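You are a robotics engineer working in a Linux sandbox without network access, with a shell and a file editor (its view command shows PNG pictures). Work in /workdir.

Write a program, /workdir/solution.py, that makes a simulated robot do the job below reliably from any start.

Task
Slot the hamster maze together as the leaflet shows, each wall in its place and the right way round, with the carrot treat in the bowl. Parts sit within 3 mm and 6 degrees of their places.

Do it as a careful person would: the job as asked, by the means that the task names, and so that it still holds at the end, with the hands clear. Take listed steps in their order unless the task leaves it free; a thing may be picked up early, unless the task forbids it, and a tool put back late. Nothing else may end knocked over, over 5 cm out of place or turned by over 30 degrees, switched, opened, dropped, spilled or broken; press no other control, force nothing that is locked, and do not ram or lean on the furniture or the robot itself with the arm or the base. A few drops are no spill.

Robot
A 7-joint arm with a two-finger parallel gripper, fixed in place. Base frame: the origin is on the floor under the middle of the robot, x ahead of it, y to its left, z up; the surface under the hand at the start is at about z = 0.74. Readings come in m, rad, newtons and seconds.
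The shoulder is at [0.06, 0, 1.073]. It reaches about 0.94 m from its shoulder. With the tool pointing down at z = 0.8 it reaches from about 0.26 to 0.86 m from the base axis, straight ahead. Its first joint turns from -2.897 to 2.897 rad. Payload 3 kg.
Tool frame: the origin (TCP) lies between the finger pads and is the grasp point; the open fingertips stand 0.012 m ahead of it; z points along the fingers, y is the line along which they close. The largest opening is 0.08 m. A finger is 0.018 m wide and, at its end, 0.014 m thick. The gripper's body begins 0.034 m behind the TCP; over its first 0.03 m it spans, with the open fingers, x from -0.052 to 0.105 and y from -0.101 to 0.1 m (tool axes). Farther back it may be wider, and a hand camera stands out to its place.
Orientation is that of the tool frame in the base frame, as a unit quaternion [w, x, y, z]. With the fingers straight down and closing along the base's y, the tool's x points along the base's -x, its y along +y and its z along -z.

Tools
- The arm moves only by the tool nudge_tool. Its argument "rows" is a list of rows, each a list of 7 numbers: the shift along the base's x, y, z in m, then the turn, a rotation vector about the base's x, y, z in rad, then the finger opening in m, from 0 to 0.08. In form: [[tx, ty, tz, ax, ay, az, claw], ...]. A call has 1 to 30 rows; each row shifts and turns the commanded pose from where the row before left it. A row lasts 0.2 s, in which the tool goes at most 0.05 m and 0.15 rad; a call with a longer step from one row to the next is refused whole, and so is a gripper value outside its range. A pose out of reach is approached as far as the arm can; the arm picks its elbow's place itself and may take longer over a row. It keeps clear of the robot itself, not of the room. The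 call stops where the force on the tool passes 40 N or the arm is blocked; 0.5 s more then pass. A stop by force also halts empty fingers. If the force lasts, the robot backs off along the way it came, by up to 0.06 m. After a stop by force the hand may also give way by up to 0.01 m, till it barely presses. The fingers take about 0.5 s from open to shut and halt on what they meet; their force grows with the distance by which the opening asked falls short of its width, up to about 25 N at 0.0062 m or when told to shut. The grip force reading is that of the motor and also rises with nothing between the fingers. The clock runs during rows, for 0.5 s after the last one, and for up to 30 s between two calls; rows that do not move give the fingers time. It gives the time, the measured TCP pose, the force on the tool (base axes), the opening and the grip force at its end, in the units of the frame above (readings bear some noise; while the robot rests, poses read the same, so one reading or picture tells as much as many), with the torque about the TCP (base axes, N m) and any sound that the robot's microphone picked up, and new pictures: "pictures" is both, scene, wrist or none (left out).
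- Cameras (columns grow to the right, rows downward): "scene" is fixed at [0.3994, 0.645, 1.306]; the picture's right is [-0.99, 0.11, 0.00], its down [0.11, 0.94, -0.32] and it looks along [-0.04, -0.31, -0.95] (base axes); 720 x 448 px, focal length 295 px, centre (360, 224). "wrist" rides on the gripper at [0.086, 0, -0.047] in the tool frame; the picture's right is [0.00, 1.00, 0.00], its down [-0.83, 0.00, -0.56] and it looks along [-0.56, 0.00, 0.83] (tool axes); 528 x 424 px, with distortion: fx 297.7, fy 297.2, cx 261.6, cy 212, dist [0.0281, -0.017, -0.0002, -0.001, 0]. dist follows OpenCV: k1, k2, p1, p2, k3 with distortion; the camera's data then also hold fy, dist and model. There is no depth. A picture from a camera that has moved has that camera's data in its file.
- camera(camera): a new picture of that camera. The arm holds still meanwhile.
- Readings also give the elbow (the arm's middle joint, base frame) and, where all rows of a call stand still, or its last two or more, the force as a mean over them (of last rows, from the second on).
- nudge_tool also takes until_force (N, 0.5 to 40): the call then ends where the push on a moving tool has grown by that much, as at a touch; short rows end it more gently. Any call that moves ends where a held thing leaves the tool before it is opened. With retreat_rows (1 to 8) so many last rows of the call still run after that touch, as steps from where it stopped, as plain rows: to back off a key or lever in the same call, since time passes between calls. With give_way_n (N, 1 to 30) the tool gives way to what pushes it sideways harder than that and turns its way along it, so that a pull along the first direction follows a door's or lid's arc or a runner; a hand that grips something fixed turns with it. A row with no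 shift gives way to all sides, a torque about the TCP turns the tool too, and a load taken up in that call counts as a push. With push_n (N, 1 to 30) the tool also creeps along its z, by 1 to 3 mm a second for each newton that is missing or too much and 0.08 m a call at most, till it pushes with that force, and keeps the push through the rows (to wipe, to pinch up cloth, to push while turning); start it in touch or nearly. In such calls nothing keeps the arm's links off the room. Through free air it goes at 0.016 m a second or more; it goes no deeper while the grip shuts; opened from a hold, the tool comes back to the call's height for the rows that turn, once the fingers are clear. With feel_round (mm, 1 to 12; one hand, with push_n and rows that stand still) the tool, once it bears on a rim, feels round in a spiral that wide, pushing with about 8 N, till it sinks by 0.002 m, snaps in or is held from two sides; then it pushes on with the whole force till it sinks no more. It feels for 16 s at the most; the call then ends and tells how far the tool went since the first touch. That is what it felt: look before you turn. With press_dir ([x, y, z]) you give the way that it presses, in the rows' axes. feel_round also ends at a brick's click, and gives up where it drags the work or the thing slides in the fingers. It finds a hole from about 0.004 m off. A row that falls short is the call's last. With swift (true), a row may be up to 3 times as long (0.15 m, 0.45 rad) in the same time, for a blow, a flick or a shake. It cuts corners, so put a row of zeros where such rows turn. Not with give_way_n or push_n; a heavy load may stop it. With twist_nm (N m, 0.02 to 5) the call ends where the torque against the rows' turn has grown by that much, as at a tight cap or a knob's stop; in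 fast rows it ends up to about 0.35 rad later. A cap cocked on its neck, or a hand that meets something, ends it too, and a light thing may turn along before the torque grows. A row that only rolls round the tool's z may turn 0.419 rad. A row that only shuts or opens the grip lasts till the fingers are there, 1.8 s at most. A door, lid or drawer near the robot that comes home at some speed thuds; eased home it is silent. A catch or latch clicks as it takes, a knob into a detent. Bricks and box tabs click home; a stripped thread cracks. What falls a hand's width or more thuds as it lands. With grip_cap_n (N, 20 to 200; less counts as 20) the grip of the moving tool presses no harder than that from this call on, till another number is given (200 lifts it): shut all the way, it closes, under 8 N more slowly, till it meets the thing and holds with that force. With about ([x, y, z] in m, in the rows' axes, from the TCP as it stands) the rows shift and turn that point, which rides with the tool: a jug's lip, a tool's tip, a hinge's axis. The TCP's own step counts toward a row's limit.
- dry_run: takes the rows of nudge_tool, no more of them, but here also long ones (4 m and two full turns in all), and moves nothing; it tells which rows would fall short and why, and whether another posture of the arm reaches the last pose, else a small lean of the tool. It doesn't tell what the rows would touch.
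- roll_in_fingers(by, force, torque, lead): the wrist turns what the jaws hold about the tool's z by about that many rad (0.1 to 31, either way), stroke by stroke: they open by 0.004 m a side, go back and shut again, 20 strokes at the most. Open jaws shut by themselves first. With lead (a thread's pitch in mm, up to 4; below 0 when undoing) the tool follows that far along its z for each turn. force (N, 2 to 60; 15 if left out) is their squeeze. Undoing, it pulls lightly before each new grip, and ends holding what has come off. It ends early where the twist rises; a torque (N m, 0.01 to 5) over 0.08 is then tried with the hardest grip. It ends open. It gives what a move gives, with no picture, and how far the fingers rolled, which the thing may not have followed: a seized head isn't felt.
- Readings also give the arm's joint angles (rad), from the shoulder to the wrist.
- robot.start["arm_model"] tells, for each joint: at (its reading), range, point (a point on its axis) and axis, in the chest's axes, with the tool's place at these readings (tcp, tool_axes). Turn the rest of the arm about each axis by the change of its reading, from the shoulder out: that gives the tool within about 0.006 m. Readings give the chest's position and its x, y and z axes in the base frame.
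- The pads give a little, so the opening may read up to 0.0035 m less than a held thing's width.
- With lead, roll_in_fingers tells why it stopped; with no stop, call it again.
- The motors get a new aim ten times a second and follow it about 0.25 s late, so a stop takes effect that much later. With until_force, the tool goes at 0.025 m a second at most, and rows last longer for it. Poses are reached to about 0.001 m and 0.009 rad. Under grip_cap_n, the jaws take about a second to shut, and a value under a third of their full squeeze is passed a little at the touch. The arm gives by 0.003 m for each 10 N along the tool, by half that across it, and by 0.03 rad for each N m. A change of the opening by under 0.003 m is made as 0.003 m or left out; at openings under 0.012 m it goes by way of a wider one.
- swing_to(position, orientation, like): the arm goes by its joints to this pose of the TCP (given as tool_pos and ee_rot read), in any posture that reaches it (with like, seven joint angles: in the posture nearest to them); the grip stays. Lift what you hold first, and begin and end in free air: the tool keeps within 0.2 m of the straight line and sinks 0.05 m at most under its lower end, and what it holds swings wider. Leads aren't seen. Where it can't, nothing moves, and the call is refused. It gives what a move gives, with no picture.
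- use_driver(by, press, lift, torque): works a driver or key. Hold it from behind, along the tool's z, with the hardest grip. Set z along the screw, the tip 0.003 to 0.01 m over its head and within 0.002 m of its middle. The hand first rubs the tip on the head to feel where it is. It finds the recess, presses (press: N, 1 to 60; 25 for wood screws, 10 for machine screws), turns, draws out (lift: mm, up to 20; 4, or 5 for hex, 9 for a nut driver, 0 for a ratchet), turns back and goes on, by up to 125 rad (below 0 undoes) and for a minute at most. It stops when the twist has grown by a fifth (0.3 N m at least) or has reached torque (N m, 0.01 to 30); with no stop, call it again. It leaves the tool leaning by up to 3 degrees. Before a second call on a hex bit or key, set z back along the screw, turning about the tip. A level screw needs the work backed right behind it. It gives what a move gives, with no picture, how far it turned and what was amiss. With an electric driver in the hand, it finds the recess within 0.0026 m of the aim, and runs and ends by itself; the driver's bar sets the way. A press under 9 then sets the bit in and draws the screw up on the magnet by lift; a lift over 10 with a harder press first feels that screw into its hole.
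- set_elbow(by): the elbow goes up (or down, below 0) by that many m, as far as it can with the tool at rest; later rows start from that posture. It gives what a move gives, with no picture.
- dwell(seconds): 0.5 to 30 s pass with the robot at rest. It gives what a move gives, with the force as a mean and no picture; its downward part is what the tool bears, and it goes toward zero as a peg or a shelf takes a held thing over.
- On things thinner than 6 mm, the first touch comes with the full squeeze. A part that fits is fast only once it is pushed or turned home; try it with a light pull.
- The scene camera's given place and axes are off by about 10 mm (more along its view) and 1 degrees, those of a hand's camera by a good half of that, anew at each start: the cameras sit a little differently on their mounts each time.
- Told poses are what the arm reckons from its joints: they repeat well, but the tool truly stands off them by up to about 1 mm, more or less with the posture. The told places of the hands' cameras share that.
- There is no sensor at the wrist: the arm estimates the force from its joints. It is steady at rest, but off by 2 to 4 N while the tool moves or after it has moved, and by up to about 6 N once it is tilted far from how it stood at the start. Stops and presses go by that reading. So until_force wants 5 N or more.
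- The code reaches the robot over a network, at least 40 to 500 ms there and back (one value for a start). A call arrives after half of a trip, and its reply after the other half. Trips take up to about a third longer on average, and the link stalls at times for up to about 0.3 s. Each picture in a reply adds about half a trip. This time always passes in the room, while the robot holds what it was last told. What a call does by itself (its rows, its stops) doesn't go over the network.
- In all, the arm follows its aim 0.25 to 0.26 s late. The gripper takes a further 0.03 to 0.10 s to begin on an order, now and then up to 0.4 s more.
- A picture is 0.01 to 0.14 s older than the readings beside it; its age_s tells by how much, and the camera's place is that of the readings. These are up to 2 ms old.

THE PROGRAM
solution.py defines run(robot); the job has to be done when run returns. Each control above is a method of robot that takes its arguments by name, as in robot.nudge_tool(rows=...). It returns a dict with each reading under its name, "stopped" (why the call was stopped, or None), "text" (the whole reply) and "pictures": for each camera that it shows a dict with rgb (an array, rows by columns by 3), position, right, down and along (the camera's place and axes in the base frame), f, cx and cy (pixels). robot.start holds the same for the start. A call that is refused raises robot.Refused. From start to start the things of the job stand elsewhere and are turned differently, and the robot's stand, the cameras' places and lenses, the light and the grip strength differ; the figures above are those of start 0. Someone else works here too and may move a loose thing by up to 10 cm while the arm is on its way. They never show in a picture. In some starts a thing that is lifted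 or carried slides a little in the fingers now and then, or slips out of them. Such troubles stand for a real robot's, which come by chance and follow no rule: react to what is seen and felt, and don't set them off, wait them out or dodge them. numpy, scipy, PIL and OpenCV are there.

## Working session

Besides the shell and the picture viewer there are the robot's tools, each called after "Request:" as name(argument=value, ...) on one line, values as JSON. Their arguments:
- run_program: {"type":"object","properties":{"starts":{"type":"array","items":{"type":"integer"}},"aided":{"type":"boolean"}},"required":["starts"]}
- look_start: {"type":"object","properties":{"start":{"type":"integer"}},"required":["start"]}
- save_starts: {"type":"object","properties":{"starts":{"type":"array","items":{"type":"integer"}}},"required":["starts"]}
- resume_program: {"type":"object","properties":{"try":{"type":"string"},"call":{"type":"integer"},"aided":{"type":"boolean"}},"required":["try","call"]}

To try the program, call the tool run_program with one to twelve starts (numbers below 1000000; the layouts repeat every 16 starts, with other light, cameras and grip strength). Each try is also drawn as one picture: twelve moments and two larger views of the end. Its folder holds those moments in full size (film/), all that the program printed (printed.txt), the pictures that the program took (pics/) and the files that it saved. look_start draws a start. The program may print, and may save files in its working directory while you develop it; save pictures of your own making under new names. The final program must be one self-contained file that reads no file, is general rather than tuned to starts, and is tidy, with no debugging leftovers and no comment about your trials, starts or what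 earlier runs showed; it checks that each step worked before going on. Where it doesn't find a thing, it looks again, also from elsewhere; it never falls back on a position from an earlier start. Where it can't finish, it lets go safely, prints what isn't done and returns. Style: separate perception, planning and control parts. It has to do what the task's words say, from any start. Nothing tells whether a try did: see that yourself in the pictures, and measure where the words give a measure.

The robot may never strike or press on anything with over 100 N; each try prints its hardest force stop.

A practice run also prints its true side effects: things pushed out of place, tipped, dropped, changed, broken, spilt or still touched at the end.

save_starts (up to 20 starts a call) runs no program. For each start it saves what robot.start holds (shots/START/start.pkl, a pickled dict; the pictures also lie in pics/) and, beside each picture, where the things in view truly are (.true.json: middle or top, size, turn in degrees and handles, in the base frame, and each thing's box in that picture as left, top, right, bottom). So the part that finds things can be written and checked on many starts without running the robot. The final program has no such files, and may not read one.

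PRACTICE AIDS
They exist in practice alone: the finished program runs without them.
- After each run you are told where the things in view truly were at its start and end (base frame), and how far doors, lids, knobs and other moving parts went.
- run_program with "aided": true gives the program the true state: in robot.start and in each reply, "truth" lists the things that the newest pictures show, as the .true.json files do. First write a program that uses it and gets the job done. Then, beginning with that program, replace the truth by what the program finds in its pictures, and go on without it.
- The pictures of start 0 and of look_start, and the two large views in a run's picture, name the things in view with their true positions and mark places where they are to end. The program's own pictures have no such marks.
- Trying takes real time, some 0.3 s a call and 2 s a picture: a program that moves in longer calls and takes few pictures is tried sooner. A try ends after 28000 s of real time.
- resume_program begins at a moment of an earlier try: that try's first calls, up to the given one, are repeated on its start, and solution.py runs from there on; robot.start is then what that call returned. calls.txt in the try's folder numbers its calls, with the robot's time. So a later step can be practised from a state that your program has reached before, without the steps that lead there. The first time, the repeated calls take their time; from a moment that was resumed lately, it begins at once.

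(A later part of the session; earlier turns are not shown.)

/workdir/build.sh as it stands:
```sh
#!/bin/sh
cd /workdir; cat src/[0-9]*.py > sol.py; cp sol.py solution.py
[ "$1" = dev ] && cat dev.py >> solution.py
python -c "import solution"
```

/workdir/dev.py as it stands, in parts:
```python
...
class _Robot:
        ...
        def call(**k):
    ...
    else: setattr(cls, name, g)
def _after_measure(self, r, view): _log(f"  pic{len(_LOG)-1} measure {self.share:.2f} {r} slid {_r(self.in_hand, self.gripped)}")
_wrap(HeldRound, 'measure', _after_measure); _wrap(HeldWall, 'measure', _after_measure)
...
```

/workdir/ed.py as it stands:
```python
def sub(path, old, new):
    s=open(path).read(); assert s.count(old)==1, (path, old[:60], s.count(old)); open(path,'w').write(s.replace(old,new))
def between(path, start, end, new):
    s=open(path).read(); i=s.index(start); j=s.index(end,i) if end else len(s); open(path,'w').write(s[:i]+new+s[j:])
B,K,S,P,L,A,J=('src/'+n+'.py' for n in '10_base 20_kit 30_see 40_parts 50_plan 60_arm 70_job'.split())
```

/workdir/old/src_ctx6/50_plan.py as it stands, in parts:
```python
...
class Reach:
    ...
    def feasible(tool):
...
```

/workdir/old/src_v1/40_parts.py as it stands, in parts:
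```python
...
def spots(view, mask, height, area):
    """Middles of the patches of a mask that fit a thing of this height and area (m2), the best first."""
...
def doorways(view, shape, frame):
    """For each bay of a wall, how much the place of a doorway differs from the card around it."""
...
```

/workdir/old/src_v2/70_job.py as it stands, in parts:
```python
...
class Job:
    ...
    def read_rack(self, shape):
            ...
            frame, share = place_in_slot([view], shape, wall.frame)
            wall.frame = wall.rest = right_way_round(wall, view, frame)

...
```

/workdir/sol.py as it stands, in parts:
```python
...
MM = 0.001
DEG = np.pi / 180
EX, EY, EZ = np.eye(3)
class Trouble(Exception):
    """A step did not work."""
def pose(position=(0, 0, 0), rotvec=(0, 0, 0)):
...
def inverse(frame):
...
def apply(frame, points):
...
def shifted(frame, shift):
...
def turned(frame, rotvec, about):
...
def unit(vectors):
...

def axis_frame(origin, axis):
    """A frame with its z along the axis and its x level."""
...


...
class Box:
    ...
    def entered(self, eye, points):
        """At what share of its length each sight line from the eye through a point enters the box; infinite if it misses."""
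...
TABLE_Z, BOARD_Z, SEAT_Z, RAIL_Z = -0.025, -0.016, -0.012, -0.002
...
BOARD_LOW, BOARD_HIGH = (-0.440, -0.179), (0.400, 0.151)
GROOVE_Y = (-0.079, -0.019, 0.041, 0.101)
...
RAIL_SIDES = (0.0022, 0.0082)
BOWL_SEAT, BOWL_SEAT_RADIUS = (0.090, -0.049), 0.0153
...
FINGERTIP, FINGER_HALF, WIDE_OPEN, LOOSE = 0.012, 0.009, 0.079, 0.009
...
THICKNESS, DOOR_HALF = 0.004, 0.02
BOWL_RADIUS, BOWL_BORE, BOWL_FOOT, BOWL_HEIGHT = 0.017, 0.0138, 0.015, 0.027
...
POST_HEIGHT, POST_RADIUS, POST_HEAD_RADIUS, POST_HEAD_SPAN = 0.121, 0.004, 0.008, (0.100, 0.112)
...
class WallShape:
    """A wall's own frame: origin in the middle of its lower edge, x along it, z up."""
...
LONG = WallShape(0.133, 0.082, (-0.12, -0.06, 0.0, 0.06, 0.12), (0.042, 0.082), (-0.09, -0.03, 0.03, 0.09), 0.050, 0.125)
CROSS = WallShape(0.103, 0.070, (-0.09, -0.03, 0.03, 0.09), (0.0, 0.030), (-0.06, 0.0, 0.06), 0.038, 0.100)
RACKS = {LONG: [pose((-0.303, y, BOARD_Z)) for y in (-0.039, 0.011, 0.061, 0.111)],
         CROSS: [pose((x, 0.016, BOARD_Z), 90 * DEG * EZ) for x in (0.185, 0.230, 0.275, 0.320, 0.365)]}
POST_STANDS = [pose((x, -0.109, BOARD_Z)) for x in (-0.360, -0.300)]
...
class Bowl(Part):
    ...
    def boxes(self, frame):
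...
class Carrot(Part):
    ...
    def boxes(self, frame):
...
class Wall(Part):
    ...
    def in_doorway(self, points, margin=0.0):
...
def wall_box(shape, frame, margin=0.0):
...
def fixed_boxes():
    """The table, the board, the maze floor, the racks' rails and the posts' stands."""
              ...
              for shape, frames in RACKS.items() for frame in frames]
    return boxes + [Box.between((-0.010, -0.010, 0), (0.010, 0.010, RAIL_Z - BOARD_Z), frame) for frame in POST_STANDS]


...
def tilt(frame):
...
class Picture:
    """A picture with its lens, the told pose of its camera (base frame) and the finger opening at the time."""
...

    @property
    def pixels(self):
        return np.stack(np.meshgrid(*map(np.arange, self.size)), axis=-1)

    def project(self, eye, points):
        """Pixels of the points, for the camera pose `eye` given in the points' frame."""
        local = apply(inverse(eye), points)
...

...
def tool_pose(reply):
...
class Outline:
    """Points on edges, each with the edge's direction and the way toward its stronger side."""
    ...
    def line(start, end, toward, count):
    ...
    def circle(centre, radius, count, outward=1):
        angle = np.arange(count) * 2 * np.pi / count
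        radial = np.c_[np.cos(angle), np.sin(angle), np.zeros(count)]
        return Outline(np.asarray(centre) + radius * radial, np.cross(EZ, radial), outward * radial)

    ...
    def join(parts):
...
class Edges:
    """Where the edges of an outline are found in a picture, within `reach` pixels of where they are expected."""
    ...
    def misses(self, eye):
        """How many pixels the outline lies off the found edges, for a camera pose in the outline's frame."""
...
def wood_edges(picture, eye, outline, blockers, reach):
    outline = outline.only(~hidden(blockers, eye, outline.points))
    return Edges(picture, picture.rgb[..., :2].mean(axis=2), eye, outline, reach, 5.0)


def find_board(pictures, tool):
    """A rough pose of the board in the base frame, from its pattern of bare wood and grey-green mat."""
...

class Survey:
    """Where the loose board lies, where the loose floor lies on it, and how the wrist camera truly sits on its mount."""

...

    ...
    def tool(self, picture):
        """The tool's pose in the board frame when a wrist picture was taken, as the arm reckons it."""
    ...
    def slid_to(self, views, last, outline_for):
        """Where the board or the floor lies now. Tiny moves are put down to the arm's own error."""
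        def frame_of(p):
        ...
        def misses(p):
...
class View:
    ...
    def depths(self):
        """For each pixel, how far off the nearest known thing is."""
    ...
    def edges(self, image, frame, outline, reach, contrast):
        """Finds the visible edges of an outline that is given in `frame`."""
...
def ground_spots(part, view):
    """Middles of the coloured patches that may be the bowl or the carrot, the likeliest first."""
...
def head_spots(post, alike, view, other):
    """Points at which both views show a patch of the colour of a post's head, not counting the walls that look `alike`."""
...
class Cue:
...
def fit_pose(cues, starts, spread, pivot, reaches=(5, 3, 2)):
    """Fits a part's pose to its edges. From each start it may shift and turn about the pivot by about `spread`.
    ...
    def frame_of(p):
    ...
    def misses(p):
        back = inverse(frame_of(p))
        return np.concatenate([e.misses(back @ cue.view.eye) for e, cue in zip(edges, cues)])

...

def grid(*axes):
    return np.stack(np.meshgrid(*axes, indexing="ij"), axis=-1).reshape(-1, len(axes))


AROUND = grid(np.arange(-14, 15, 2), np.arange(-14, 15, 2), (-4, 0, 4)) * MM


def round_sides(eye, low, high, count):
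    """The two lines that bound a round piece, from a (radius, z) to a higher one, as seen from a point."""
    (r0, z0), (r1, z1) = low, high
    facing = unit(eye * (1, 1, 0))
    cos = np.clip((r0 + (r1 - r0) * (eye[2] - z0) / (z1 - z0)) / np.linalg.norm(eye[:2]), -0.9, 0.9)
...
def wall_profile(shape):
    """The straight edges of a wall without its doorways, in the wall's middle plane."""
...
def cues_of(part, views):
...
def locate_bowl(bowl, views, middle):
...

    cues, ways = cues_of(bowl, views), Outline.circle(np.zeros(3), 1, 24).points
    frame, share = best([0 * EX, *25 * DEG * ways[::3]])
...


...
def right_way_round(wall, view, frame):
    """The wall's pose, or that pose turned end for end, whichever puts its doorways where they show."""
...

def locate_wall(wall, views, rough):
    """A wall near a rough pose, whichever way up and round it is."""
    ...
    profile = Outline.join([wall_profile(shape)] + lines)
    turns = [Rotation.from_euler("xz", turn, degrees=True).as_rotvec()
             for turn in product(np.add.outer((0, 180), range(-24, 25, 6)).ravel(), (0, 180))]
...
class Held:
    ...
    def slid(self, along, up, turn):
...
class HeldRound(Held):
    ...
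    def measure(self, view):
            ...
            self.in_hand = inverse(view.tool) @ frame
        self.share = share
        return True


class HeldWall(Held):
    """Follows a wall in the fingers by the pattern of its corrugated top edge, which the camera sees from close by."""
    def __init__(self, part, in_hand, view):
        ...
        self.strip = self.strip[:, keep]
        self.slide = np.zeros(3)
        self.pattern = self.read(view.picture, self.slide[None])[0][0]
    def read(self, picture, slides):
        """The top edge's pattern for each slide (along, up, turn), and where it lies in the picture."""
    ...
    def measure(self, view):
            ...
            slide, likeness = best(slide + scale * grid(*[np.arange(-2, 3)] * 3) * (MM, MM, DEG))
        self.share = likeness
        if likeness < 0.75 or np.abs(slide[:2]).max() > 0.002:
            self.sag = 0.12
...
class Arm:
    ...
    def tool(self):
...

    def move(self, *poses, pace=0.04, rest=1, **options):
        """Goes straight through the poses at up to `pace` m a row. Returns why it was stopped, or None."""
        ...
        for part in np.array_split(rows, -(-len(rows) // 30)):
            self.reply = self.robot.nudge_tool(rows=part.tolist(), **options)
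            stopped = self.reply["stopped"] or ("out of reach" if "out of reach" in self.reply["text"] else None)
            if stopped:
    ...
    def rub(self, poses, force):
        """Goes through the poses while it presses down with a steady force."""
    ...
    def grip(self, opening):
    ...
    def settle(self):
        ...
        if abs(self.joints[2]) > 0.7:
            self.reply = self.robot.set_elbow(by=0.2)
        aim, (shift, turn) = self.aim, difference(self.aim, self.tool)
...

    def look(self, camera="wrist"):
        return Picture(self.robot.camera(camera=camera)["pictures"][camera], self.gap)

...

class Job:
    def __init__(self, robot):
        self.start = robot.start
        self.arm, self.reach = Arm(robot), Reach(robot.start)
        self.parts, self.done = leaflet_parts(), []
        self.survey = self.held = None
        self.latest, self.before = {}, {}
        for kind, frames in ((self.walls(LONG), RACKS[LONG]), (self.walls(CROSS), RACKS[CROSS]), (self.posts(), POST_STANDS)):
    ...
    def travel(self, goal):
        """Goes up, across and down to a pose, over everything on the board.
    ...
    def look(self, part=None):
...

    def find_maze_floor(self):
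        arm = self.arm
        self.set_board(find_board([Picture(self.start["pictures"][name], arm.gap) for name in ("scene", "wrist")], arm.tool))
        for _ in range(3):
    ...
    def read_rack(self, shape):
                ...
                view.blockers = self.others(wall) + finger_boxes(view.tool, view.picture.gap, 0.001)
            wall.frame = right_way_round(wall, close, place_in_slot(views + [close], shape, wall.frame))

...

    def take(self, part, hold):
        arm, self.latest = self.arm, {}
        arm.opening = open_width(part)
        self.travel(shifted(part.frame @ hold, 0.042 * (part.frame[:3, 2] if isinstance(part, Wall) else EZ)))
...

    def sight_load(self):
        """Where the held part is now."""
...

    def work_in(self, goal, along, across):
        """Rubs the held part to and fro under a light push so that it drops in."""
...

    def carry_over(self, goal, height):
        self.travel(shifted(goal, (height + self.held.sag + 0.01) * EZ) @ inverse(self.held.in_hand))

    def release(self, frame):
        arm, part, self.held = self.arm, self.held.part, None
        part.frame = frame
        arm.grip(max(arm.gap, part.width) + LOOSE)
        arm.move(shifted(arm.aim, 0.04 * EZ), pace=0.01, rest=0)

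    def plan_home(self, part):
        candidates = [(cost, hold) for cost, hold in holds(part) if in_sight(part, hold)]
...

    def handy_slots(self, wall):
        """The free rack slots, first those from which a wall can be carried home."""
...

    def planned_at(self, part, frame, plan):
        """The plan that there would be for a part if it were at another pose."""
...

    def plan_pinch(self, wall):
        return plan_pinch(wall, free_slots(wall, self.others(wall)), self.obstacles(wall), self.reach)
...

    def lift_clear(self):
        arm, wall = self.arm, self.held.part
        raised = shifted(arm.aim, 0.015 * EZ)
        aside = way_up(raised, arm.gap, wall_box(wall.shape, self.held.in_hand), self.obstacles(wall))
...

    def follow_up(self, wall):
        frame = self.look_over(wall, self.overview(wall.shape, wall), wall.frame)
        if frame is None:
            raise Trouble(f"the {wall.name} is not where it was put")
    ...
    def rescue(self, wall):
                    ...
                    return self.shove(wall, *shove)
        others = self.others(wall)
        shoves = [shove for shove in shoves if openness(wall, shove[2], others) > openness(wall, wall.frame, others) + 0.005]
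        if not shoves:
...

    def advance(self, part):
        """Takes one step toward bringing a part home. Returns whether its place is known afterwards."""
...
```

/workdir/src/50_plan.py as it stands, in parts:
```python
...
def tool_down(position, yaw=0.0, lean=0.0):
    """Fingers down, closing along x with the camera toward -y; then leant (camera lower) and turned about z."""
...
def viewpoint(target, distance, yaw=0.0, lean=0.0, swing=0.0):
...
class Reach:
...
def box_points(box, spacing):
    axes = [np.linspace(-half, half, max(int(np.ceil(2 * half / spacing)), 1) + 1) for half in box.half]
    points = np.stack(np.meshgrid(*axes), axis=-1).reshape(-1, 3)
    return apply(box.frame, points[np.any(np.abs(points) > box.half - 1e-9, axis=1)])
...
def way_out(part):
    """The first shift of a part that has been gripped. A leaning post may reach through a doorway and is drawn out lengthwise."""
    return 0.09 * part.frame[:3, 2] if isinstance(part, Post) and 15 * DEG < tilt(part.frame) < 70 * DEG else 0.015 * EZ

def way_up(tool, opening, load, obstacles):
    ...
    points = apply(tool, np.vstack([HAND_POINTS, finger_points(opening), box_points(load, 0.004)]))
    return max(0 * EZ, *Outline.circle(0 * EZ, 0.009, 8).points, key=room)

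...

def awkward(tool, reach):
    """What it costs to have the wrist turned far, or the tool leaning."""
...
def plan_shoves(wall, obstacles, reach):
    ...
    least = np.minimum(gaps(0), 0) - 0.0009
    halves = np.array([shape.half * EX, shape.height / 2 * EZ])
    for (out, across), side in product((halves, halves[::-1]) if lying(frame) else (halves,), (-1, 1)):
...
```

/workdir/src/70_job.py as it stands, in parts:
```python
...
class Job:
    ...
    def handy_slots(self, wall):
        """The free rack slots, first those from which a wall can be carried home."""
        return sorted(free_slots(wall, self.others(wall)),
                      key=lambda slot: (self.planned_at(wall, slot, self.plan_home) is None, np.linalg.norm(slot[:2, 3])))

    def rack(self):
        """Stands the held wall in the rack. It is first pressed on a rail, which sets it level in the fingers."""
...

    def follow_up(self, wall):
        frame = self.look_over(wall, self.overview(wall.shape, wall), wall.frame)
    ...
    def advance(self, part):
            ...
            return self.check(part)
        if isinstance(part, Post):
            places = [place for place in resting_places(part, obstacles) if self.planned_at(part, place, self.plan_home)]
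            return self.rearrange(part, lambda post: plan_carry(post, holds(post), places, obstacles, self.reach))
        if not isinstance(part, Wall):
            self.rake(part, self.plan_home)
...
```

```bash
cd /workdir && cp -r src old/src_ctx11a && awk 'length > 120 {print substr(FILENAME,5,2)":"FNR": "$0}' src/*.py | sed -E 's/:  +/: /'
```

```text
10:90: """At what share of its length each sight line from the eye through a point enters the box; infinite if it misses."""
20:57: LONG = WallShape(0.133, 0.082, (-0.12, -0.06, 0.0, 0.06, 0.12), (0.042, 0.082), (-0.09, -0.03, 0.03, 0.09), 0.050, 0.125)
20:136: return [Bowl("bowl", pose((*BOWL_SEAT, SEAT_Z))), Carrot("carrot", pose((*BOWL_SEAT, SEAT_Z + BOWL_HEIGHT + 0.002))),
20:149: boxes += [Box.between((-shape.rail_half, -RAIL_SIDES[1], 0), (shape.rail_half, RAIL_SIDES[1], RAIL_Z - BOARD_Z), frame)
30:178: parts.append(Outline.line(*apply(frame, [(end * half, side * y, z) for y in RAIL_SIDES]), -end * along, 1))
30:184: corners = np.array([(BOARD_LOW[0], BOARD_LOW[1]), (BOARD_HIGH[0], BOARD_LOW[1]), BOARD_HIGH, (BOARD_LOW[0], BOARD_HIGH[1])])
30:263: """Where the loose board lies, where the loose floor lies on it, and how the wrist camera truly sits on its mount."""
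30:309: return np.concatenate([e.misses(inverse(frame_of(p)) @ view.eye) - self.edge_bias for e, view in zip(edges, views)])
30:315: edges = [view.edges(view.picture.rgb[..., :2].mean(axis=2), frame_of(fit), outline_for(view.eye), reach, 5.0)
30:325: self.board = self.board @ self.slid_to([self.view(picture, blockers) for picture in pictures], np.eye(4), board_outline)
30:346: return np.min([box.entered(here, ahead) for box in self.blockers + fixed_boxes()], axis=0).reshape(self.picture.size[::-1])
40:43: """Points at which both views show a patch of the colour of a post's head, not counting the walls that look `alike`."""
40:161: parts.append(Outline.line(middle - 0.8 * half * along, middle + 0.8 * half * along, -one - other, 7))
40:173: round_sides(eye, (POST_HEAD_RADIUS, neck + 0.001), (POST_HEAD_RADIUS, shoulder - 0.001), 3),
40:188: parts = [Outline.line((side * half, 0, 0.003), (side * half, 0, height - 0.003), -side * EX, 10) for side in (-1, 1)]
40:189: parts += [Outline.line((slot + side * 0.0023, 0, low + 0.005), (slot + side * 0.0023, 0, high - 0.005), side * EX, 4)
40:203: return Outline(profile.points + np.outer((cut_hidden - 0.5) * np.sign(eye[1]) * THICKNESS, EY), profile.along, profile.toward)
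40:242: """A post whose head is near a point. It may stand, lean or lie; its shaft shows as a bar that leads off the head."""
40:323: """Whether the band above a wall's doorways looks as it did in the earlier views, at the place the wall came from."""
40:365: column, row = np.moveaxis(np.int32(np.clip(view.picture.project(view.eye, places) + 0.5, 0, view.picture.size - 1)), -1, 0)
40:385: feet = np.sort(np.r_[-shape.half, shape.half, np.add.outer(np.array(shape.bays)[wall.doors], (-DOOR_HALF, DOOR_HALF)).ravel()])
40:388: lines += [Outline.line((x, 0, 0.003), (x, 0, shape.door_height - 0.02), (-1) ** (k + 1) * EX, 3) for k, x in enumerate(feet[1:-1])]
40:420: """A part in the fingers. `in_hand` is its pose in the tool frame, and `sag` the room to leave under it in case it slides."""
40:446: moved = fit([self.in_hand] + [self.slid(0, up * MM, turn * DEG) for up in range(-15, 4, 3) for turn in turns],
50:61: return (self.bearing(target) + np.arctan2(closing[0], closing[1]) - middle + np.pi) % (2 * np.pi) - np.pi + middle
50:91: """Poses from start to goal, at most about `step` apart, that turn the wrist the way which its last joint allows."""
50:136: """How high the TCP has to be at each pose of a way for the hand and its load (boxes in the tool frame) to pass over everything."""
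50:140: cv2.fillConvexPoly(skyline, cv2.convexHull(np.int32((corners[:, :2] - corner) / cell)), float(corners[:, 2].max()))
50:168: for yaw, lean, back in product(range(0, 360, 30), np.array([0, 20, -20, 45, -45, 55, -55, 65, -65, 88, -88]), (0, 8.5, 10)):
50:171: found.append((2 + abs(lean) / 60 + back / 10, pose(rotvec=yaw * DEG * EZ) @ tool_down(grip, 0, lean * DEG)))
50:210: return np.abs(offsets[:, :2]).max() < 0.004 and offsets[:, 2].max() < part.entry - 0.001 and tilt(part.frame) < 10 * DEG
50:218: if abs(along) < 0.06 and max(abs(across), abs(up)) < 0.003 and abs(roll) < 8 * DEG and max(abs(pitch), abs(yaw)) < DEG:
50:235: """The first shift of a part that has been gripped. A leaning post may reach through a doorway and is drawn out lengthwise."""
50:260: return 0.25 * (reach.roll(tool) + 0.8) ** 2 + np.arccos(-np.clip(tool[2, 2], -1, 1)) / (60 * DEG) + 3 * abs(tool[2, 1])
50:295: """Firm holds of a lying wall: by an end and the doorway next to it, or by its top and its foot if it is low enough."""
50:298: for (side, door), z in product(((-1, wall.doors[0]), (1, wall.doors[-1])), np.arange(0.004, shape.door_height - 0.027, 0.004)):
50:332: yield from edge_hold(cost + abs(slot) / 0.04, frame, slot, (bottom + edge) / 2, abs(edge - bottom), 90, leans=(35, 28))
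50:339: yield from edge_hold(cost + (30 - roll) / 8, frame, side * (shape.half - 0.007), z, tab, roll=side * roll)
50:347: """Poses for a lying wall on top of the full cross rack, or of the maze's long walls, with its top edge jutting out."""
50:351: edges = [floor @ pose((side * (LONG.half + 0.02), np.mean(GROOVE_Y), SEAT_Z + LONG.height), side * 90 * DEG * EZ)
50:368: """How to take a fallen wall by its faces at its top edge, for one of the slots. The tool may be steeper than the wall.
50:376: for depth, skew, x, lean, yaw in sorted(candidates, key=lambda c: -c[0] / 0.004 + c[1] / 0.3 + abs(c[2]) / 0.1 + abs(c[3]) / 0.3):
50:378: tool, opening = turned(wall.frame @ hold, skew * axis, apply(wall.frame, hold[:3, 3])), open_width(wall) + 0.035 * np.sin(skew)
50:388: """Ways to push a fallen wall with the shut fingers, the shortest first: (the tool's first pose, its last, where the wall ends).
50:402: for lean, share, yaw in product(np.array([0, 15, -15, 30, -30]) * DEG, (0, 0.3, -0.3, 0.6, -0.6), (0, 180, 90, -90)):
50:408: if not wall.in_doorway(spot) and strain(shifted(tool, -RUN_UP * way), [0.0], obstacles + wall.boxes(frame), reach) < np.inf:
50:411: touches = [tool for tool in touches if strain(shifted(tool, length * way), [0.0], obstacles, reach) < np.inf]
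50:444: ways = [[turned(part.frame, side * turn * DEG * EZ, part.frame[:3, 3]) for turn in range(0, 100, 10)] for side in (-1, 1)]
50:446: ways = [[shifted(part.frame, length * MM * way) for length in range(0, 160, 10)] for way in Outline.circle(0 * EZ, 1, 24).points]
50:449: standing = [box for box in obstacles if box_points(box, np.inf)[:, 2].max() > apply(part.frame, body)[:, 2].min() + 0.005]
50:463: """Ways to slide a small part with a post's tip, in it or behind it: (hold, the post's poses, where the part ends)."""
50:465: contacts, radius = (np.outer((0.09, 0.07), EZ), POST_RADIUS) if isinstance(part, Post) else ([part.middle], 0.6 * part.width)
50:473: plan = plan_carry(post, upright, [pose(tips[0], turn * DEG * EZ) for turn in range(0, 360, 30)], obstacles, reach)
50:481: for x, y in ((-0.215, -0.115), (0.215, -0.135), (0.3, -0.135)) for way in Outline.circle(0 * EZ, 1, 12).points]
60:73: """In free air: brings the elbow back up if it has wandered to one side, and the tool to its aim if it has drifted."""
70:9: OVERVIEWS = {shape: [viewpoint((x, 0.01, 0), 0.40, 0, lean * DEG, swing * DEG) for lean, swing in ((-3, 16), (-22, -16))]
70:23: for kind, frames in ((self.walls(LONG), RACKS[LONG]), (self.walls(CROSS), RACKS[CROSS]), (self.posts(), POST_STANDS)):
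70:38: return [wall_box(wall.shape, wall.frame, 0.002) for wall in self.walls(LONG) + self.walls(CROSS) if wall.colour == post.colour]
70:57: load = [box for sag in (0, self.held.sag) for box in part.boxes(shifted(self.held.in_hand, sag * EZ))] if part else []
70:93: """Two views of the maze and of a rack, each time from the same places. They also show whether anything has slid."""
70:112: self.set_board(find_board([Picture(self.start["pictures"][name], arm.gap) for name in ("scene", "wrist")], arm.tool))
70:121: self.survey = max((Survey(pictures, board, self.others()) for board in boards), key=lambda survey: survey.quality)
70:158: for spot in (head_spots(part, self.alike(part), *views) if isinstance(part, Post) else ground_spots(part, *views))[:3]:
70:186: views += [self.look_at(apply(rough, wall.middle), 0.27, yaw * DEG, wall, swing * DEG) for swing in (-22, 22)]
70:228: frame, share = fit_pose(cues_of(part, [view]), [part.frame], (0.001, 0.001, 0.0003, 0, 0, 0), part.middle)
70:270: self.arm.rub([shifted(turned(tool, turn * EZ, goal[:3, 3]), goal[:3, :2] @ (x, y)) for x, y, turn in steps], 5.0)
70:293: arm.move(shifted(arm.aim, apply(goal, (0.0012 * np.sign(rises[0] - rises[1]), 0, 0.004)) - goal[:3, 3]), rest=2)
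70:323: """Presses on a wall that stands too high in its place, at its higher end first, and feels how high it is then."""
70:375: key=lambda slot: (self.planned_at(wall, slot, self.plan_home) is None, np.linalg.norm(slot[:2, 3])))
70:380: for along, in_hand, slot in product((0, 0.02, -0.02), (self.held.in_hand, self.held.gripped), self.handy_slots(wall)):
70:469: return [place for place in trestle_places(wall, self.survey.floor) if self.planned_at(wall, place, self.plan_pinch)]
70:482: """Takes a fallen wall by its faces and stands it in the rack. It comes into line with the fingers as they rise."""
70:523: arm.move(shifted(arm.aim, 0.003 * unit(first[:3, 3] - last[:3, 3])), shifted(arm.aim, 0.04 * EZ), pace=0.01, rest=0)
70:533: """Takes one step toward standing a fallen wall in its rack again: by the surest means, or a shove that allows it."""
70:537: for plan, act in ((self.plan_pinch, self.pinch), (partial(self.plan_lifting, holds_of=edge_holds), self.lay_on_trestle),
70:545: shoves = [shove for shove in shoves if openness(wall, shove[2], others) > openness(wall, wall.frame, others) + 0.005]
70:567: places = [place for place in resting_places(part, obstacles) if self.planned_at(part, place, self.plan_home)]
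```

```bash
cd /workdir && cat > e.py <<'EOF'
from ed import *
F={10:B,20:K,30:S,40:P,50:L,60:A,70:J}
E={
(10,90):'"""At what share of its length each sight line from the eye to a point enters the box; infinite if it misses."""',
(20,57):'LONG = WallShape(half=0.133, height=0.082, slots=(-0.12, -0.06, 0.0, 0.06, 0.12), slot_span=(0.042, 0.082),\n                 bays=(-0.09, -0.03, 0.03, 0.09), door_height=0.050, rail_half=0.125)',
(20,58):'CROSS = WallShape(half=0.103, height=0.070, slots=(-0.09, -0.03, 0.03, 0.09), slot_span=(0.0, 0.030),\n                  bays=(-0.06, 0.0, 0.06), door_height=0.038, rail_half=0.100)',
(20,136):'return [Bowl("bowl", pose((*BOWL_SEAT, SEAT_Z))),\n        Carrot("carrot", pose((*BOWL_SEAT, SEAT_Z + BOWL_HEIGHT + 0.002))),',
(20,149):'across, height = RAIL_SIDES[1], RAIL_Z - BOARD_Z\nboxes += [Box.between((-shape.rail_half, -across, 0), (shape.rail_half, across, height), frame)',
(30,178):'corners = apply(frame, [(end * half, side * y, z) for y in RAIL_SIDES])\nparts.append(Outline.line(*corners, -end * along, 1))',
(30,184):'(left, near), (right, far) = BOARD_LOW, BOARD_HIGH\ncorners = np.array([(left, near), (right, near), (right, far), (left, far)])',
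(30,263):'"""Where the loose board lies, where the loose floor lies on it, and how the wrist camera sits on its mount."""',
(30,309):'back = inverse(frame_of(p))\nreturn np.concatenate([e.misses(back @ view.eye) - self.edge_bias for e, view in zip(edges, views)])',
(30,315):'edges = [view.edges(view.picture.wood, frame_of(fit), outline_for(view.eye), reach, 5.0)',
(30,325):'views = [self.view(picture, blockers) for picture in pictures]\nself.board = self.board @ self.slid_to(views, np.eye(4), board_outline)',
(30,346):'depths = np.min([box.entered(here, ahead) for box in self.blockers + fixed_boxes()], axis=0)\nreturn depths.reshape(self.picture.size[::-1])',
(40,43):'"""Points at which both views show the colour of a post\'s head, not counting the walls that look `alike`."""',
(40,161):'ends = middle + np.outer((-0.8, 0.8), half * along)\nparts.append(Outline.line(*ends, -one - other, 7))',
(40,173):'round_sides(eye, (POST_HEAD_RADIUS, neck + MM), (POST_HEAD_RADIUS, shoulder - MM), 3),',
(40,188):'parts = [Outline.line((side * half, 0, 0.003), (side * half, 0, height - 0.003), -side * EX, 10)\n         for side in (-1, 1)]',
(40,189):'parts += [Outline.line((x, 0, low + 0.005), (x, 0, high - 0.005), side * EX, 4)',
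(40,190):'for slot in shape.slots for x, side in ((slot - 0.0023, -1), (slot + 0.0023, 1))]',
(40,203):'to_face = np.outer((cut_hidden - 0.5) * np.sign(eye[1]) * THICKNESS, EY)\nreturn Outline(profile.points + to_face, profile.along, profile.toward)',
(40,242):'"""A post whose head is near a point. It may stand, lean or lie; its shaft shows as a bar leading off the head."""',
(40,323):'"""Whether the band above a wall\'s doorways looks as in the earlier views, at the place the wall came from."""',
(40,365):'pixels = np.clip(view.picture.project(view.eye, places) + 0.5, 0, view.picture.size - 1)\ncolumn, row = np.moveaxis(np.int32(pixels), -1, 0)',
(40,420):'"""A part in the fingers. `in_hand` is its pose in the tool frame, `sag` the room it needs below if it slides."""',
(40,446):'starts = [self.slid(0, up * MM, turn * DEG) for up in range(-15, 4, 3) for turn in turns]',
(50,61):'roll = self.bearing(target) + np.arctan2(closing[0], closing[1])\nreturn (roll - middle + np.pi) % (2 * np.pi) - np.pi + middle',
(50,91):'"""Poses from start to goal, at most about `step` apart, that turn the wrist the way its last joint allows."""',
(50,136):'"""How high the TCP has to be along a way for the hand and its load (boxes in the tool frame) to clear all."""',
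(50,140):'hull = cv2.convexHull(np.int32((corners[:, :2] - corner) / cell))\ncv2.fillConvexPoly(skyline, hull, float(corners[:, 2].max()))',
(50,168):'leans = np.array([0, 20, -20, 45, -45, 55, -55, 65, -65, 88, -88])\nfor yaw, lean, back in product(range(0, 360, 30), leans, (0, 8.5, 10)):',
(50,171):'hold = pose(rotvec=yaw * DEG * EZ) @ tool_down(grip, 0, lean * DEG)\nfound.append((2 + abs(lean) / 60 + back / 10, hold))',
(50,210):'return (np.abs(offsets[:, :2]).max() < 0.004 and offsets[:, 2].max() < part.entry - 0.001\n        and tilt(part.frame) < 10 * DEG)',
(50,218):'upright = abs(roll) < 8 * DEG and max(abs(pitch), abs(yaw)) < DEG\nif upright and abs(along) < 0.06 and max(abs(across), abs(up)) < 0.003:',
(50,235):'"""The first shift of a gripped part. A leaning post may reach through a doorway and is drawn out lengthwise."""',
(50,260):'lean = np.arccos(-np.clip(tool[2, 2], -1, 1))\nreturn 0.25 * (reach.roll(tool) + 0.8) ** 2 + lean / (60 * DEG) + 3 * abs(tool[2, 1])',
(50,295):'"""Firm holds of a lying wall: by an end and the doorway next to it, or by its top and foot if it is low enough."""',
(50,298):'ends = (-1, wall.doors[0]), (1, wall.doors[-1])\nfor (side, door), z in product(ends, np.arange(0.004, shape.door_height - 0.027, 0.004)):',
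(50,332):'z, width = (bottom + edge) / 2, abs(edge - bottom)\nyield from edge_hold(cost + abs(slot) / 0.04, frame, slot, z, width, 90, leans=(35, 28))',
(50,339):'yield from edge_hold(cost + (30 - roll) / 8, frame, side * (shape.half - 0.007), z, tab, 0, side * roll)',
(50,347):'"""Poses for a lying wall on top of the full cross rack or the maze\'s long walls, with its top edge jutting out."""',
(50,351):'x, y, z = LONG.half + 0.02, np.mean(GROOVE_Y), SEAT_Z + LONG.height\nedges = [floor @ pose((side * x, y, z), side * 90 * DEG * EZ) for side in (-1, 1)]',
(50,352):None,
(50,368):'"""How to take a fallen wall by its faces at its top edge, for one of the slots. The tool may be steeper than it.',
(50,376):'ranked = sorted(candidates, key=lambda c: -c[0] / 0.004 + c[1] / 0.3 + abs(c[2]) / 0.1 + abs(c[3]) / 0.3)\nfor depth, skew, x, lean, yaw in ranked:',
(50,378):'tool = turned(wall.frame @ hold, skew * axis, apply(wall.frame, hold[:3, 3]))\nopening = open_width(wall) + 0.035 * np.sin(skew)',
(50,388):'"""Ways to push a fallen wall with the shut fingers, the shortest first: (first tool pose, last, the wall\'s end pose).',
(50,402):'for lean, share, yaw in product(leans, (0, 0.3, -0.3, 0.6, -0.6), (0, 180, 90, -90)):',
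(50,408):'first = shifted(tool, -RUN_UP * way)\nif not wall.in_doorway(spot) and feasible(first, [0.0], obstacles + wall.boxes(frame), reach):',
(50,411):'touches = [tool for tool in touches if feasible(shifted(tool, length * way), [0.0], obstacles, reach)]',
(50,444):'ways = [[turned(part.frame, side * turn * DEG * EZ, part.frame[:3, 3]) for turn in range(0, 100, 10)]\n        for side in (-1, 1)]',
(50,446):'ways = [[shifted(part.frame, length * MM * way) for length in range(0, 160, 10)] for way in compass(24)]',
(50,449):'bottom = apply(part.frame, body)[:, 2].min()\nstanding = [box for box in obstacles if box_points(box, np.inf)[:, 2].max() > bottom + 0.005]',
(50,463):'"""Ways to slide a small part with a post\'s tip, in or behind it: (hold, the post\'s poses, where the part ends)."""',
(50,465):'if isinstance(part, Post):\n    contacts, radius = np.outer((0.09, 0.07), EZ), POST_RADIUS\nelse:\n    contacts, radius = [part.middle], 0.6 * part.width',
(50,473):'goals = [pose(tips[0], turn * DEG * EZ) for turn in range(0, 360, 30)]\nplan = plan_carry(post, upright, goals, obstacles, reach)',
(50,481):'for x, y in ((-0.215, -0.115), (0.215, -0.135), (0.3, -0.135)) for way in compass(12)]',
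(60,73):'"""In free air: brings the elbow back up if it has wandered aside, and the tool to its aim if it has drifted."""',
(70,9):'OVERVIEWS = {shape: [viewpoint((x, 0.01, 0), 0.40, 0, lean * DEG, swing * DEG)\n                     for lean, swing in ((-3, 16), (-22, -16))]',
(70,23):'kinds = (self.walls(LONG), RACKS[LONG]), (self.walls(CROSS), RACKS[CROSS]), (self.posts(), POST_STANDS)\nfor kind, frames in kinds:',
(70,38):'return [wall_box(wall.shape, wall.frame, 0.002) for wall in self.walls(LONG) + self.walls(CROSS)\n        if wall.colour == post.colour]',
(70,57):'sags = (0, self.held.sag) if part else ()\nload = [box for sag in sags for box in part.boxes(shifted(self.held.in_hand, sag * EZ))]',
(70,93):'"""Two views of the maze and a rack, always from the same places. They also show whether anything has slid."""',
(70,112):'pictures = [Picture(self.start["pictures"][name], arm.gap) for name in ("scene", "wrist")]\nself.set_board(find_board(pictures, arm.tool))',
(70,121):'surveys = [Survey(pictures, board, self.others()) for board in boards]\nself.survey = max(surveys, key=lambda survey: survey.quality)',
(70,158):'spots = head_spots(part, self.alike(part), *views) if isinstance(part, Post) else ground_spots(part, *views)\nfor spot in spots[:3]:',
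(70,186):'middle = apply(rough, wall.middle)\nviews += [self.look_at(middle, 0.27, yaw * DEG, wall, swing * DEG) for swing in (-22, 22)]',
(70,228):'spread = (0.001, 0.001, 0.0003, 0, 0, 0)\nframe, share = fit_pose(cues_of(part, [view]), [part.frame], spread, part.middle)',
(70,270):'way = [shifted(turned(tool, turn * EZ, goal[:3, 3]), goal[:3, :2] @ (x, y)) for x, y, turn in steps]\nself.arm.rub(way, 5.0)',
(70,293):'nudge = (0.0012 * np.sign(rises[0] - rises[1]), 0, 0.004)\narm.move(shifted(arm.aim, goal[:3, :3] @ nudge), rest=2)',
(70,323):'"""Presses on a wall that stands too high in its place, its higher end first, and feels how high it is then."""',
(70,380):'in_hands = self.held.in_hand, self.held.gripped\nfor along, in_hand, slot in product((0, 0.02, -0.02), in_hands, self.handy_slots(wall)):',
(70,469):'return [place for place in trestle_places(wall, self.survey.floor)\n        if self.planned_at(wall, place, self.plan_pinch)]',
(70,482):'"""Takes a fallen wall by its faces and stands it in the rack. It lines up with the fingers as they rise."""',
(70,523):'back_off = 0.003 * unit(first[:3, 3] - last[:3, 3])\narm.move(shifted(arm.aim, back_off), shifted(arm.aim, 0.04 * EZ), pace=0.01, rest=0)',
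(70,533):'"""One step toward standing a fallen wall in its rack again: by the surest means, or a shove that allows it."""',
(70,537):'for plan, act in ((self.plan_pinch, self.pinch),\n                  (partial(self.plan_lifting, holds_of=edge_holds), self.lay_on_trestle),',
(70,545):'at_present = openness(wall, wall.frame, others)\nshoves = [shove for shove in shoves if openness(wall, shove[2], others) > at_present + 0.005]',
(70,567):'places = [place for place in resting_places(part, obstacles)\n          if self.planned_at(part, place, self.plan_home)]',
}
for k,path in F.items():
    lines=open(path).read().split('\n'); out=[]
    for i,l in enumerate(lines,1):
        if (k,i) in E:
            if E[k,i] is not None:
                ind=l[:len(l)-len(l.lstrip())]; out+= [ind+x for x in E[k,i].split('\n')]
        else: out.append(l)
    open(path,'w').write('\n'.join(out))
sub(K,'''    return boxes + [Box.between((-0.010, -0.010, 0), (0.010, 0.010, RAIL_Z - BOARD_Z), frame) for frame in POST_STANDS]''','''    return boxes + [Box.between((-0.010, -0.010, 0), (0.010, 0.010, height), frame) for frame in POST_STANDS]''')
sub(S,'''reach, 5.0)
                         for view in views]''','''reach, 5.0)
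                         for view in views]''')
sub(S,'''    def project(self, eye, points):''','''    @property
    def wood(self):
        """The image in which bare wood stands out."""
        return self.rgb[..., :2].mean(axis=2)

    def project(self, eye, points):''')
sub(S,'Edges(picture, picture.rgb[..., :2].mean(axis=2), eye','Edges(picture, picture.wood, eye')
s=open(S).read()
i=s.index('def find_board'); j=s.index('class Survey'); s=s[:i]+s[i:j].replace('meshgrid','MESH').replace('grid','ground').replace('MESH','meshgrid')+s[j:]; open(S,'w').write(s)
s=open(P).read()
i=s.index('class HeldWall'); j=s.index('def follow'); s=s[:i]+s[i:j].replace('slides','slips').replace('self.slide','self.slip').replace('slide','slip')+s[j:]; open(P,'w').write(s)
sub(P,'        self.share = share\n','');sub(P,'        self.share = likeness\n','')
sub(P,'''for turn in turns]
                        (0.0015, 0.0003''','''for turn in turns]
            moved = fit([self.in_hand] + starts, (0.0015, 0.0003''')
between(P,'def locate_wall','    turns = [Rotation.from_euler("xz", turn','''def foot_profile(wall):
    """The edges of a wall's feet and doorways."""
    shape, doors = wall.shape, np.array(wall.shape.bays)[wall.doors]
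    feet = np.sort(np.r_[-shape.half, shape.half, np.add.outer(doors, (-DOOR_HALF, DOOR_HALF)).ravel()])
    lines = [Outline.line((left + 0.003, 0, 0), (right - 0.003, 0, 0), EZ, round((right - left) / 0.014))
             for left, right in feet.reshape(-1, 2)]
    lines += [Outline.line((x, 0, 0.003), (x, 0, shape.door_height - 0.02), (-1) ** (k + 1) * EX, 3)
              for k, x in enumerate(feet[1:-1])]
    lines += [Outline.line((x - 0.005, 0, shape.door_height), (x + 0.005, 0, shape.door_height), EZ, 3) for x in doors]
    return Outline.join(lines)


def locate_wall(wall, views, rough):
    """A wall near a rough pose, whichever way up and round it is."""
    shape = wall.shape
    profile = Outline.join([wall_profile(shape), foot_profile(wall)])
''')
sub(P,'''def grid(*axes):
    return np.stack(np.meshgrid(*axes, indexing="ij"), axis=-1).reshape(-1, len(axes))


''','')
sub(B,'''def axis_frame(''','''def grid(*axes):
    return np.stack(np.meshgrid(*axes, indexing="ij"), axis=-1).reshape(-1, len(axes))


def compass(count):
    """Level directions all round."""
    angle = np.arange(count) * 2 * np.pi / count
    return np.c_[np.cos(angle), np.sin(angle), np.zeros(count)]


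def axis_frame(''')
sub(S,'''        angle = np.arange(count) * 2 * np.pi / count
        radial = np.c_[np.cos(angle), np.sin(angle), np.zeros(count)]
''','''        radial = compass(count)
''')
sub(P,'Outline.circle(np.zeros(3), 1, 24).points','compass(24)')
sub(L,'*Outline.circle(0 * EZ, 0.009, 8).points','*0.009 * compass(8)')
sub(L,'''    halves = np.array(''','''    leans = np.array([0, 15, -15, 30, -30]) * DEG
    halves = np.array(''')
sub(L,'''def awkward(''','''def feasible(tool, openings, obstacles, reach, margin=0.006):
    return strain(tool, openings, obstacles, reach, margin) < np.inf


def awkward(''')
import re
for p in (L,J):
    s=open(p).read(); i=s.index('def awkward') if p==L else 0
    s=s[:i]+re.sub(r'strain(\((?:(?!strain).)*?\)) < np\.inf',r'feasible\1',s[i:]); open(p,'w').write(s)
sub(L,'''    return 0.09 * part.frame[:3, 2] if isinstance(part, Post) and 15 * DEG < tilt(part.frame) < 70 * DEG else 0.015 * EZ''','''    leaning = isinstance(part, Post) and 15 * DEG < tilt(part.frame) < 70 * DEG
    return 0.09 * part.frame[:3, 2] if leaning else 0.015 * EZ''')
sub(L,'''        if feasible(tool, (opening, wall.width), obstacles, reach) and \\
                any(feasible(slot @ hold, [wall.width + LOOSE], obstacles, reach) for slot in slots):''','''        if (feasible(tool, (opening, wall.width), obstacles, reach)
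                and any(feasible(slot @ hold, [wall.width + LOOSE], obstacles, reach) for slot in slots)):''')
between(J,'''        return sorted(free_slots(wall, self.others(wall)),''','''    def rack(''','''        def rank(slot):
            return self.planned_at(wall, slot, self.plan_home) is None, np.linalg.norm(slot[:2, 3])

        return sorted(free_slots(wall, self.others(wall)), key=rank)

''')
EOF
python e.py && ./build.sh && python lint.py 120; diff old/src_ctx11a/50_plan.py src/50_plan.py | grep -n feasible; diff old/src_ctx11a/70_job.py src/70_job.py | grep feasible
```

```text
unused run
local likeliest {'row'}
local measure {'view'}
long [(1577, 122)]
51:> def feasible(tool, openings, obstacles, reach, margin=0.006):
91:>         if feasible(tool, (edge_opening(width), width), obstacles, reach, 0.002):
95:>                 if feasible(shifted(place, 0.004 * EZ) @ hold, [width + LOOSE], obstacles, reach, 0.002):
114:>         if (feasible(tool, (opening, wall.width), obstacles, reach)
115:>                 and any(feasible(slot @ hold, [wall.width + LOOSE], obstacles, reach) for slot in slots)):
130:>             if not wall.in_doorway(spot) and feasible(first, [0.0], obstacles + wall.boxes(frame), reach):
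134:>             touches = [tool for tool in touches if feasible(shifted(tool, length * way), [0.0], obstacles, reach)]
>             if feasible(slot @ hold, [wall.width + LOOSE], self.obstacles(wall), self.reach):
```

```bash
cd /workdir && cat > e.py <<'EOF'
from ed import *
sub(L,'''"""Ways to push a fallen wall with the shut fingers, the shortest first: (first tool pose, last, the wall's end pose).''','''"""Ways to push a fallen wall with shut fingers, the shortest first: (first tool pose, last, where the wall ends).''')
sub(A,'''            self.reply = self.robot.nudge_tool(rows=part.tolist(), **options)
''','''            self.reply = self.call(self.robot.nudge_tool, rows=part.tolist(), **options)
''')
sub(A,'''    def move(self''','''    def call(self, control, **arguments):
        try:
            return control(**arguments)
        except self.robot.Refused as refusal:
            self.commanded = tool_pose(self.reply)
            raise Trouble(f"the robot refused a call ({refusal})") from refusal

    def move(self''')
sub(A,'self.reply = self.robot.set_elbow(by=0.2)','self.reply = self.call(self.robot.set_elbow, by=0.2)')
sub(A,'''    def look(self, camera="wrist"):
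        return Picture(self.robot.camera(camera=camera)["pictures"][camera], self.gap)''','''    def look(self):
        return Picture(self.call(self.robot.camera, camera="wrist")["pictures"]["wrist"], self.gap)''')
sub(J,'''class Job:
''','''class Job:
    """Builds the maze. It keeps track of where each part is, and has perception, planning and the arm work together.

    `latest` holds the overviews that are still up to date, and `before` those from before a wall was moved.
    """

''')
sub(J,'''            wall.frame = right_way_round(wall''','''            wall.frame = wall.rest = right_way_round(wall''')
sub(J,'''    def find_maze_floor(self):
''','''    def find_maze_floor(self):
        """Finds the board roughly in the first pictures, and then exactly from several places over the maze floor."""
''')
sub(J,'''    def take(self, part, hold):
''','''    def take(self, part, hold):
        """Grips a part and lifts it a little. A part that is not held in a rack is first checked to be still there."""
''')
sub(J,'''    def carry_over(self, goal, height):
        self.travel(shifted(goal, (height + self.held.sag + 0.01) * EZ) @ inverse(self.held.in_hand))

    def release(self, frame):
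        arm, part, self.held = self.arm, self.held.part, None
        part.frame = frame
        arm.grip(max(arm.gap, part.width) + LOOSE)
        arm.move(shifted(arm.aim, 0.04 * EZ), pace=0.01, rest=0)

''','')
sub(J,'''    def sight_load(self):''','''    def carry_over(self, goal, height):
        self.travel(shifted(goal, (height + self.held.sag + 0.01) * EZ) @ inverse(self.held.in_hand))

    def release(self, frame):
        arm, part, self.held = self.arm, self.held.part, None
        part.frame = frame
        arm.grip(max(arm.gap, part.width) + LOOSE)
        arm.move(shifted(arm.aim, 0.04 * EZ), pace=0.01, rest=0)

    def sight_load(self):''')
sub(J,'''    def work_in(self''','''    # Setting a part into its place

    def work_in(self''')
sub(J,'''    def handy_slots(self''','''    # After a mishap

    def handy_slots(self''')
sub(J,'''    def planned_at(self''','''    # Small parts that can't be taken where they are

    def planned_at(self''')
sub(J,'''    def plan_pinch(self''','''    # Fallen walls

    def plan_pinch(self''')
sub(J,'''    def advance(self''','''    # The order of work

    def advance(self''')
sub(J,'''    def lift_clear(self):
''','''    def lift_clear(self):
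        """Raises the held wall a little, and aside if it would catch on something on its way up."""
''')
sub(J,'''    def follow_up(self, wall):
''','''    def follow_up(self, wall):
        """Looks where a fallen wall has got to after it was moved."""
''')
sub(J,'''        others = self.others(wall)
        at_present''','''        others = self.others(wall)
        at_present''')
s=open('dev.py').read()
s=s.replace('measure {self.share:.2f} {r}','measure {r}')
open('dev.py','w').write(s)
EOF
python e.py && ./build.sh dev && python lint.py 120; cp -r src old/src_ctx11b
```

```text
unused run
local likeliest {'row'}
local measure {'view'}
long []
```

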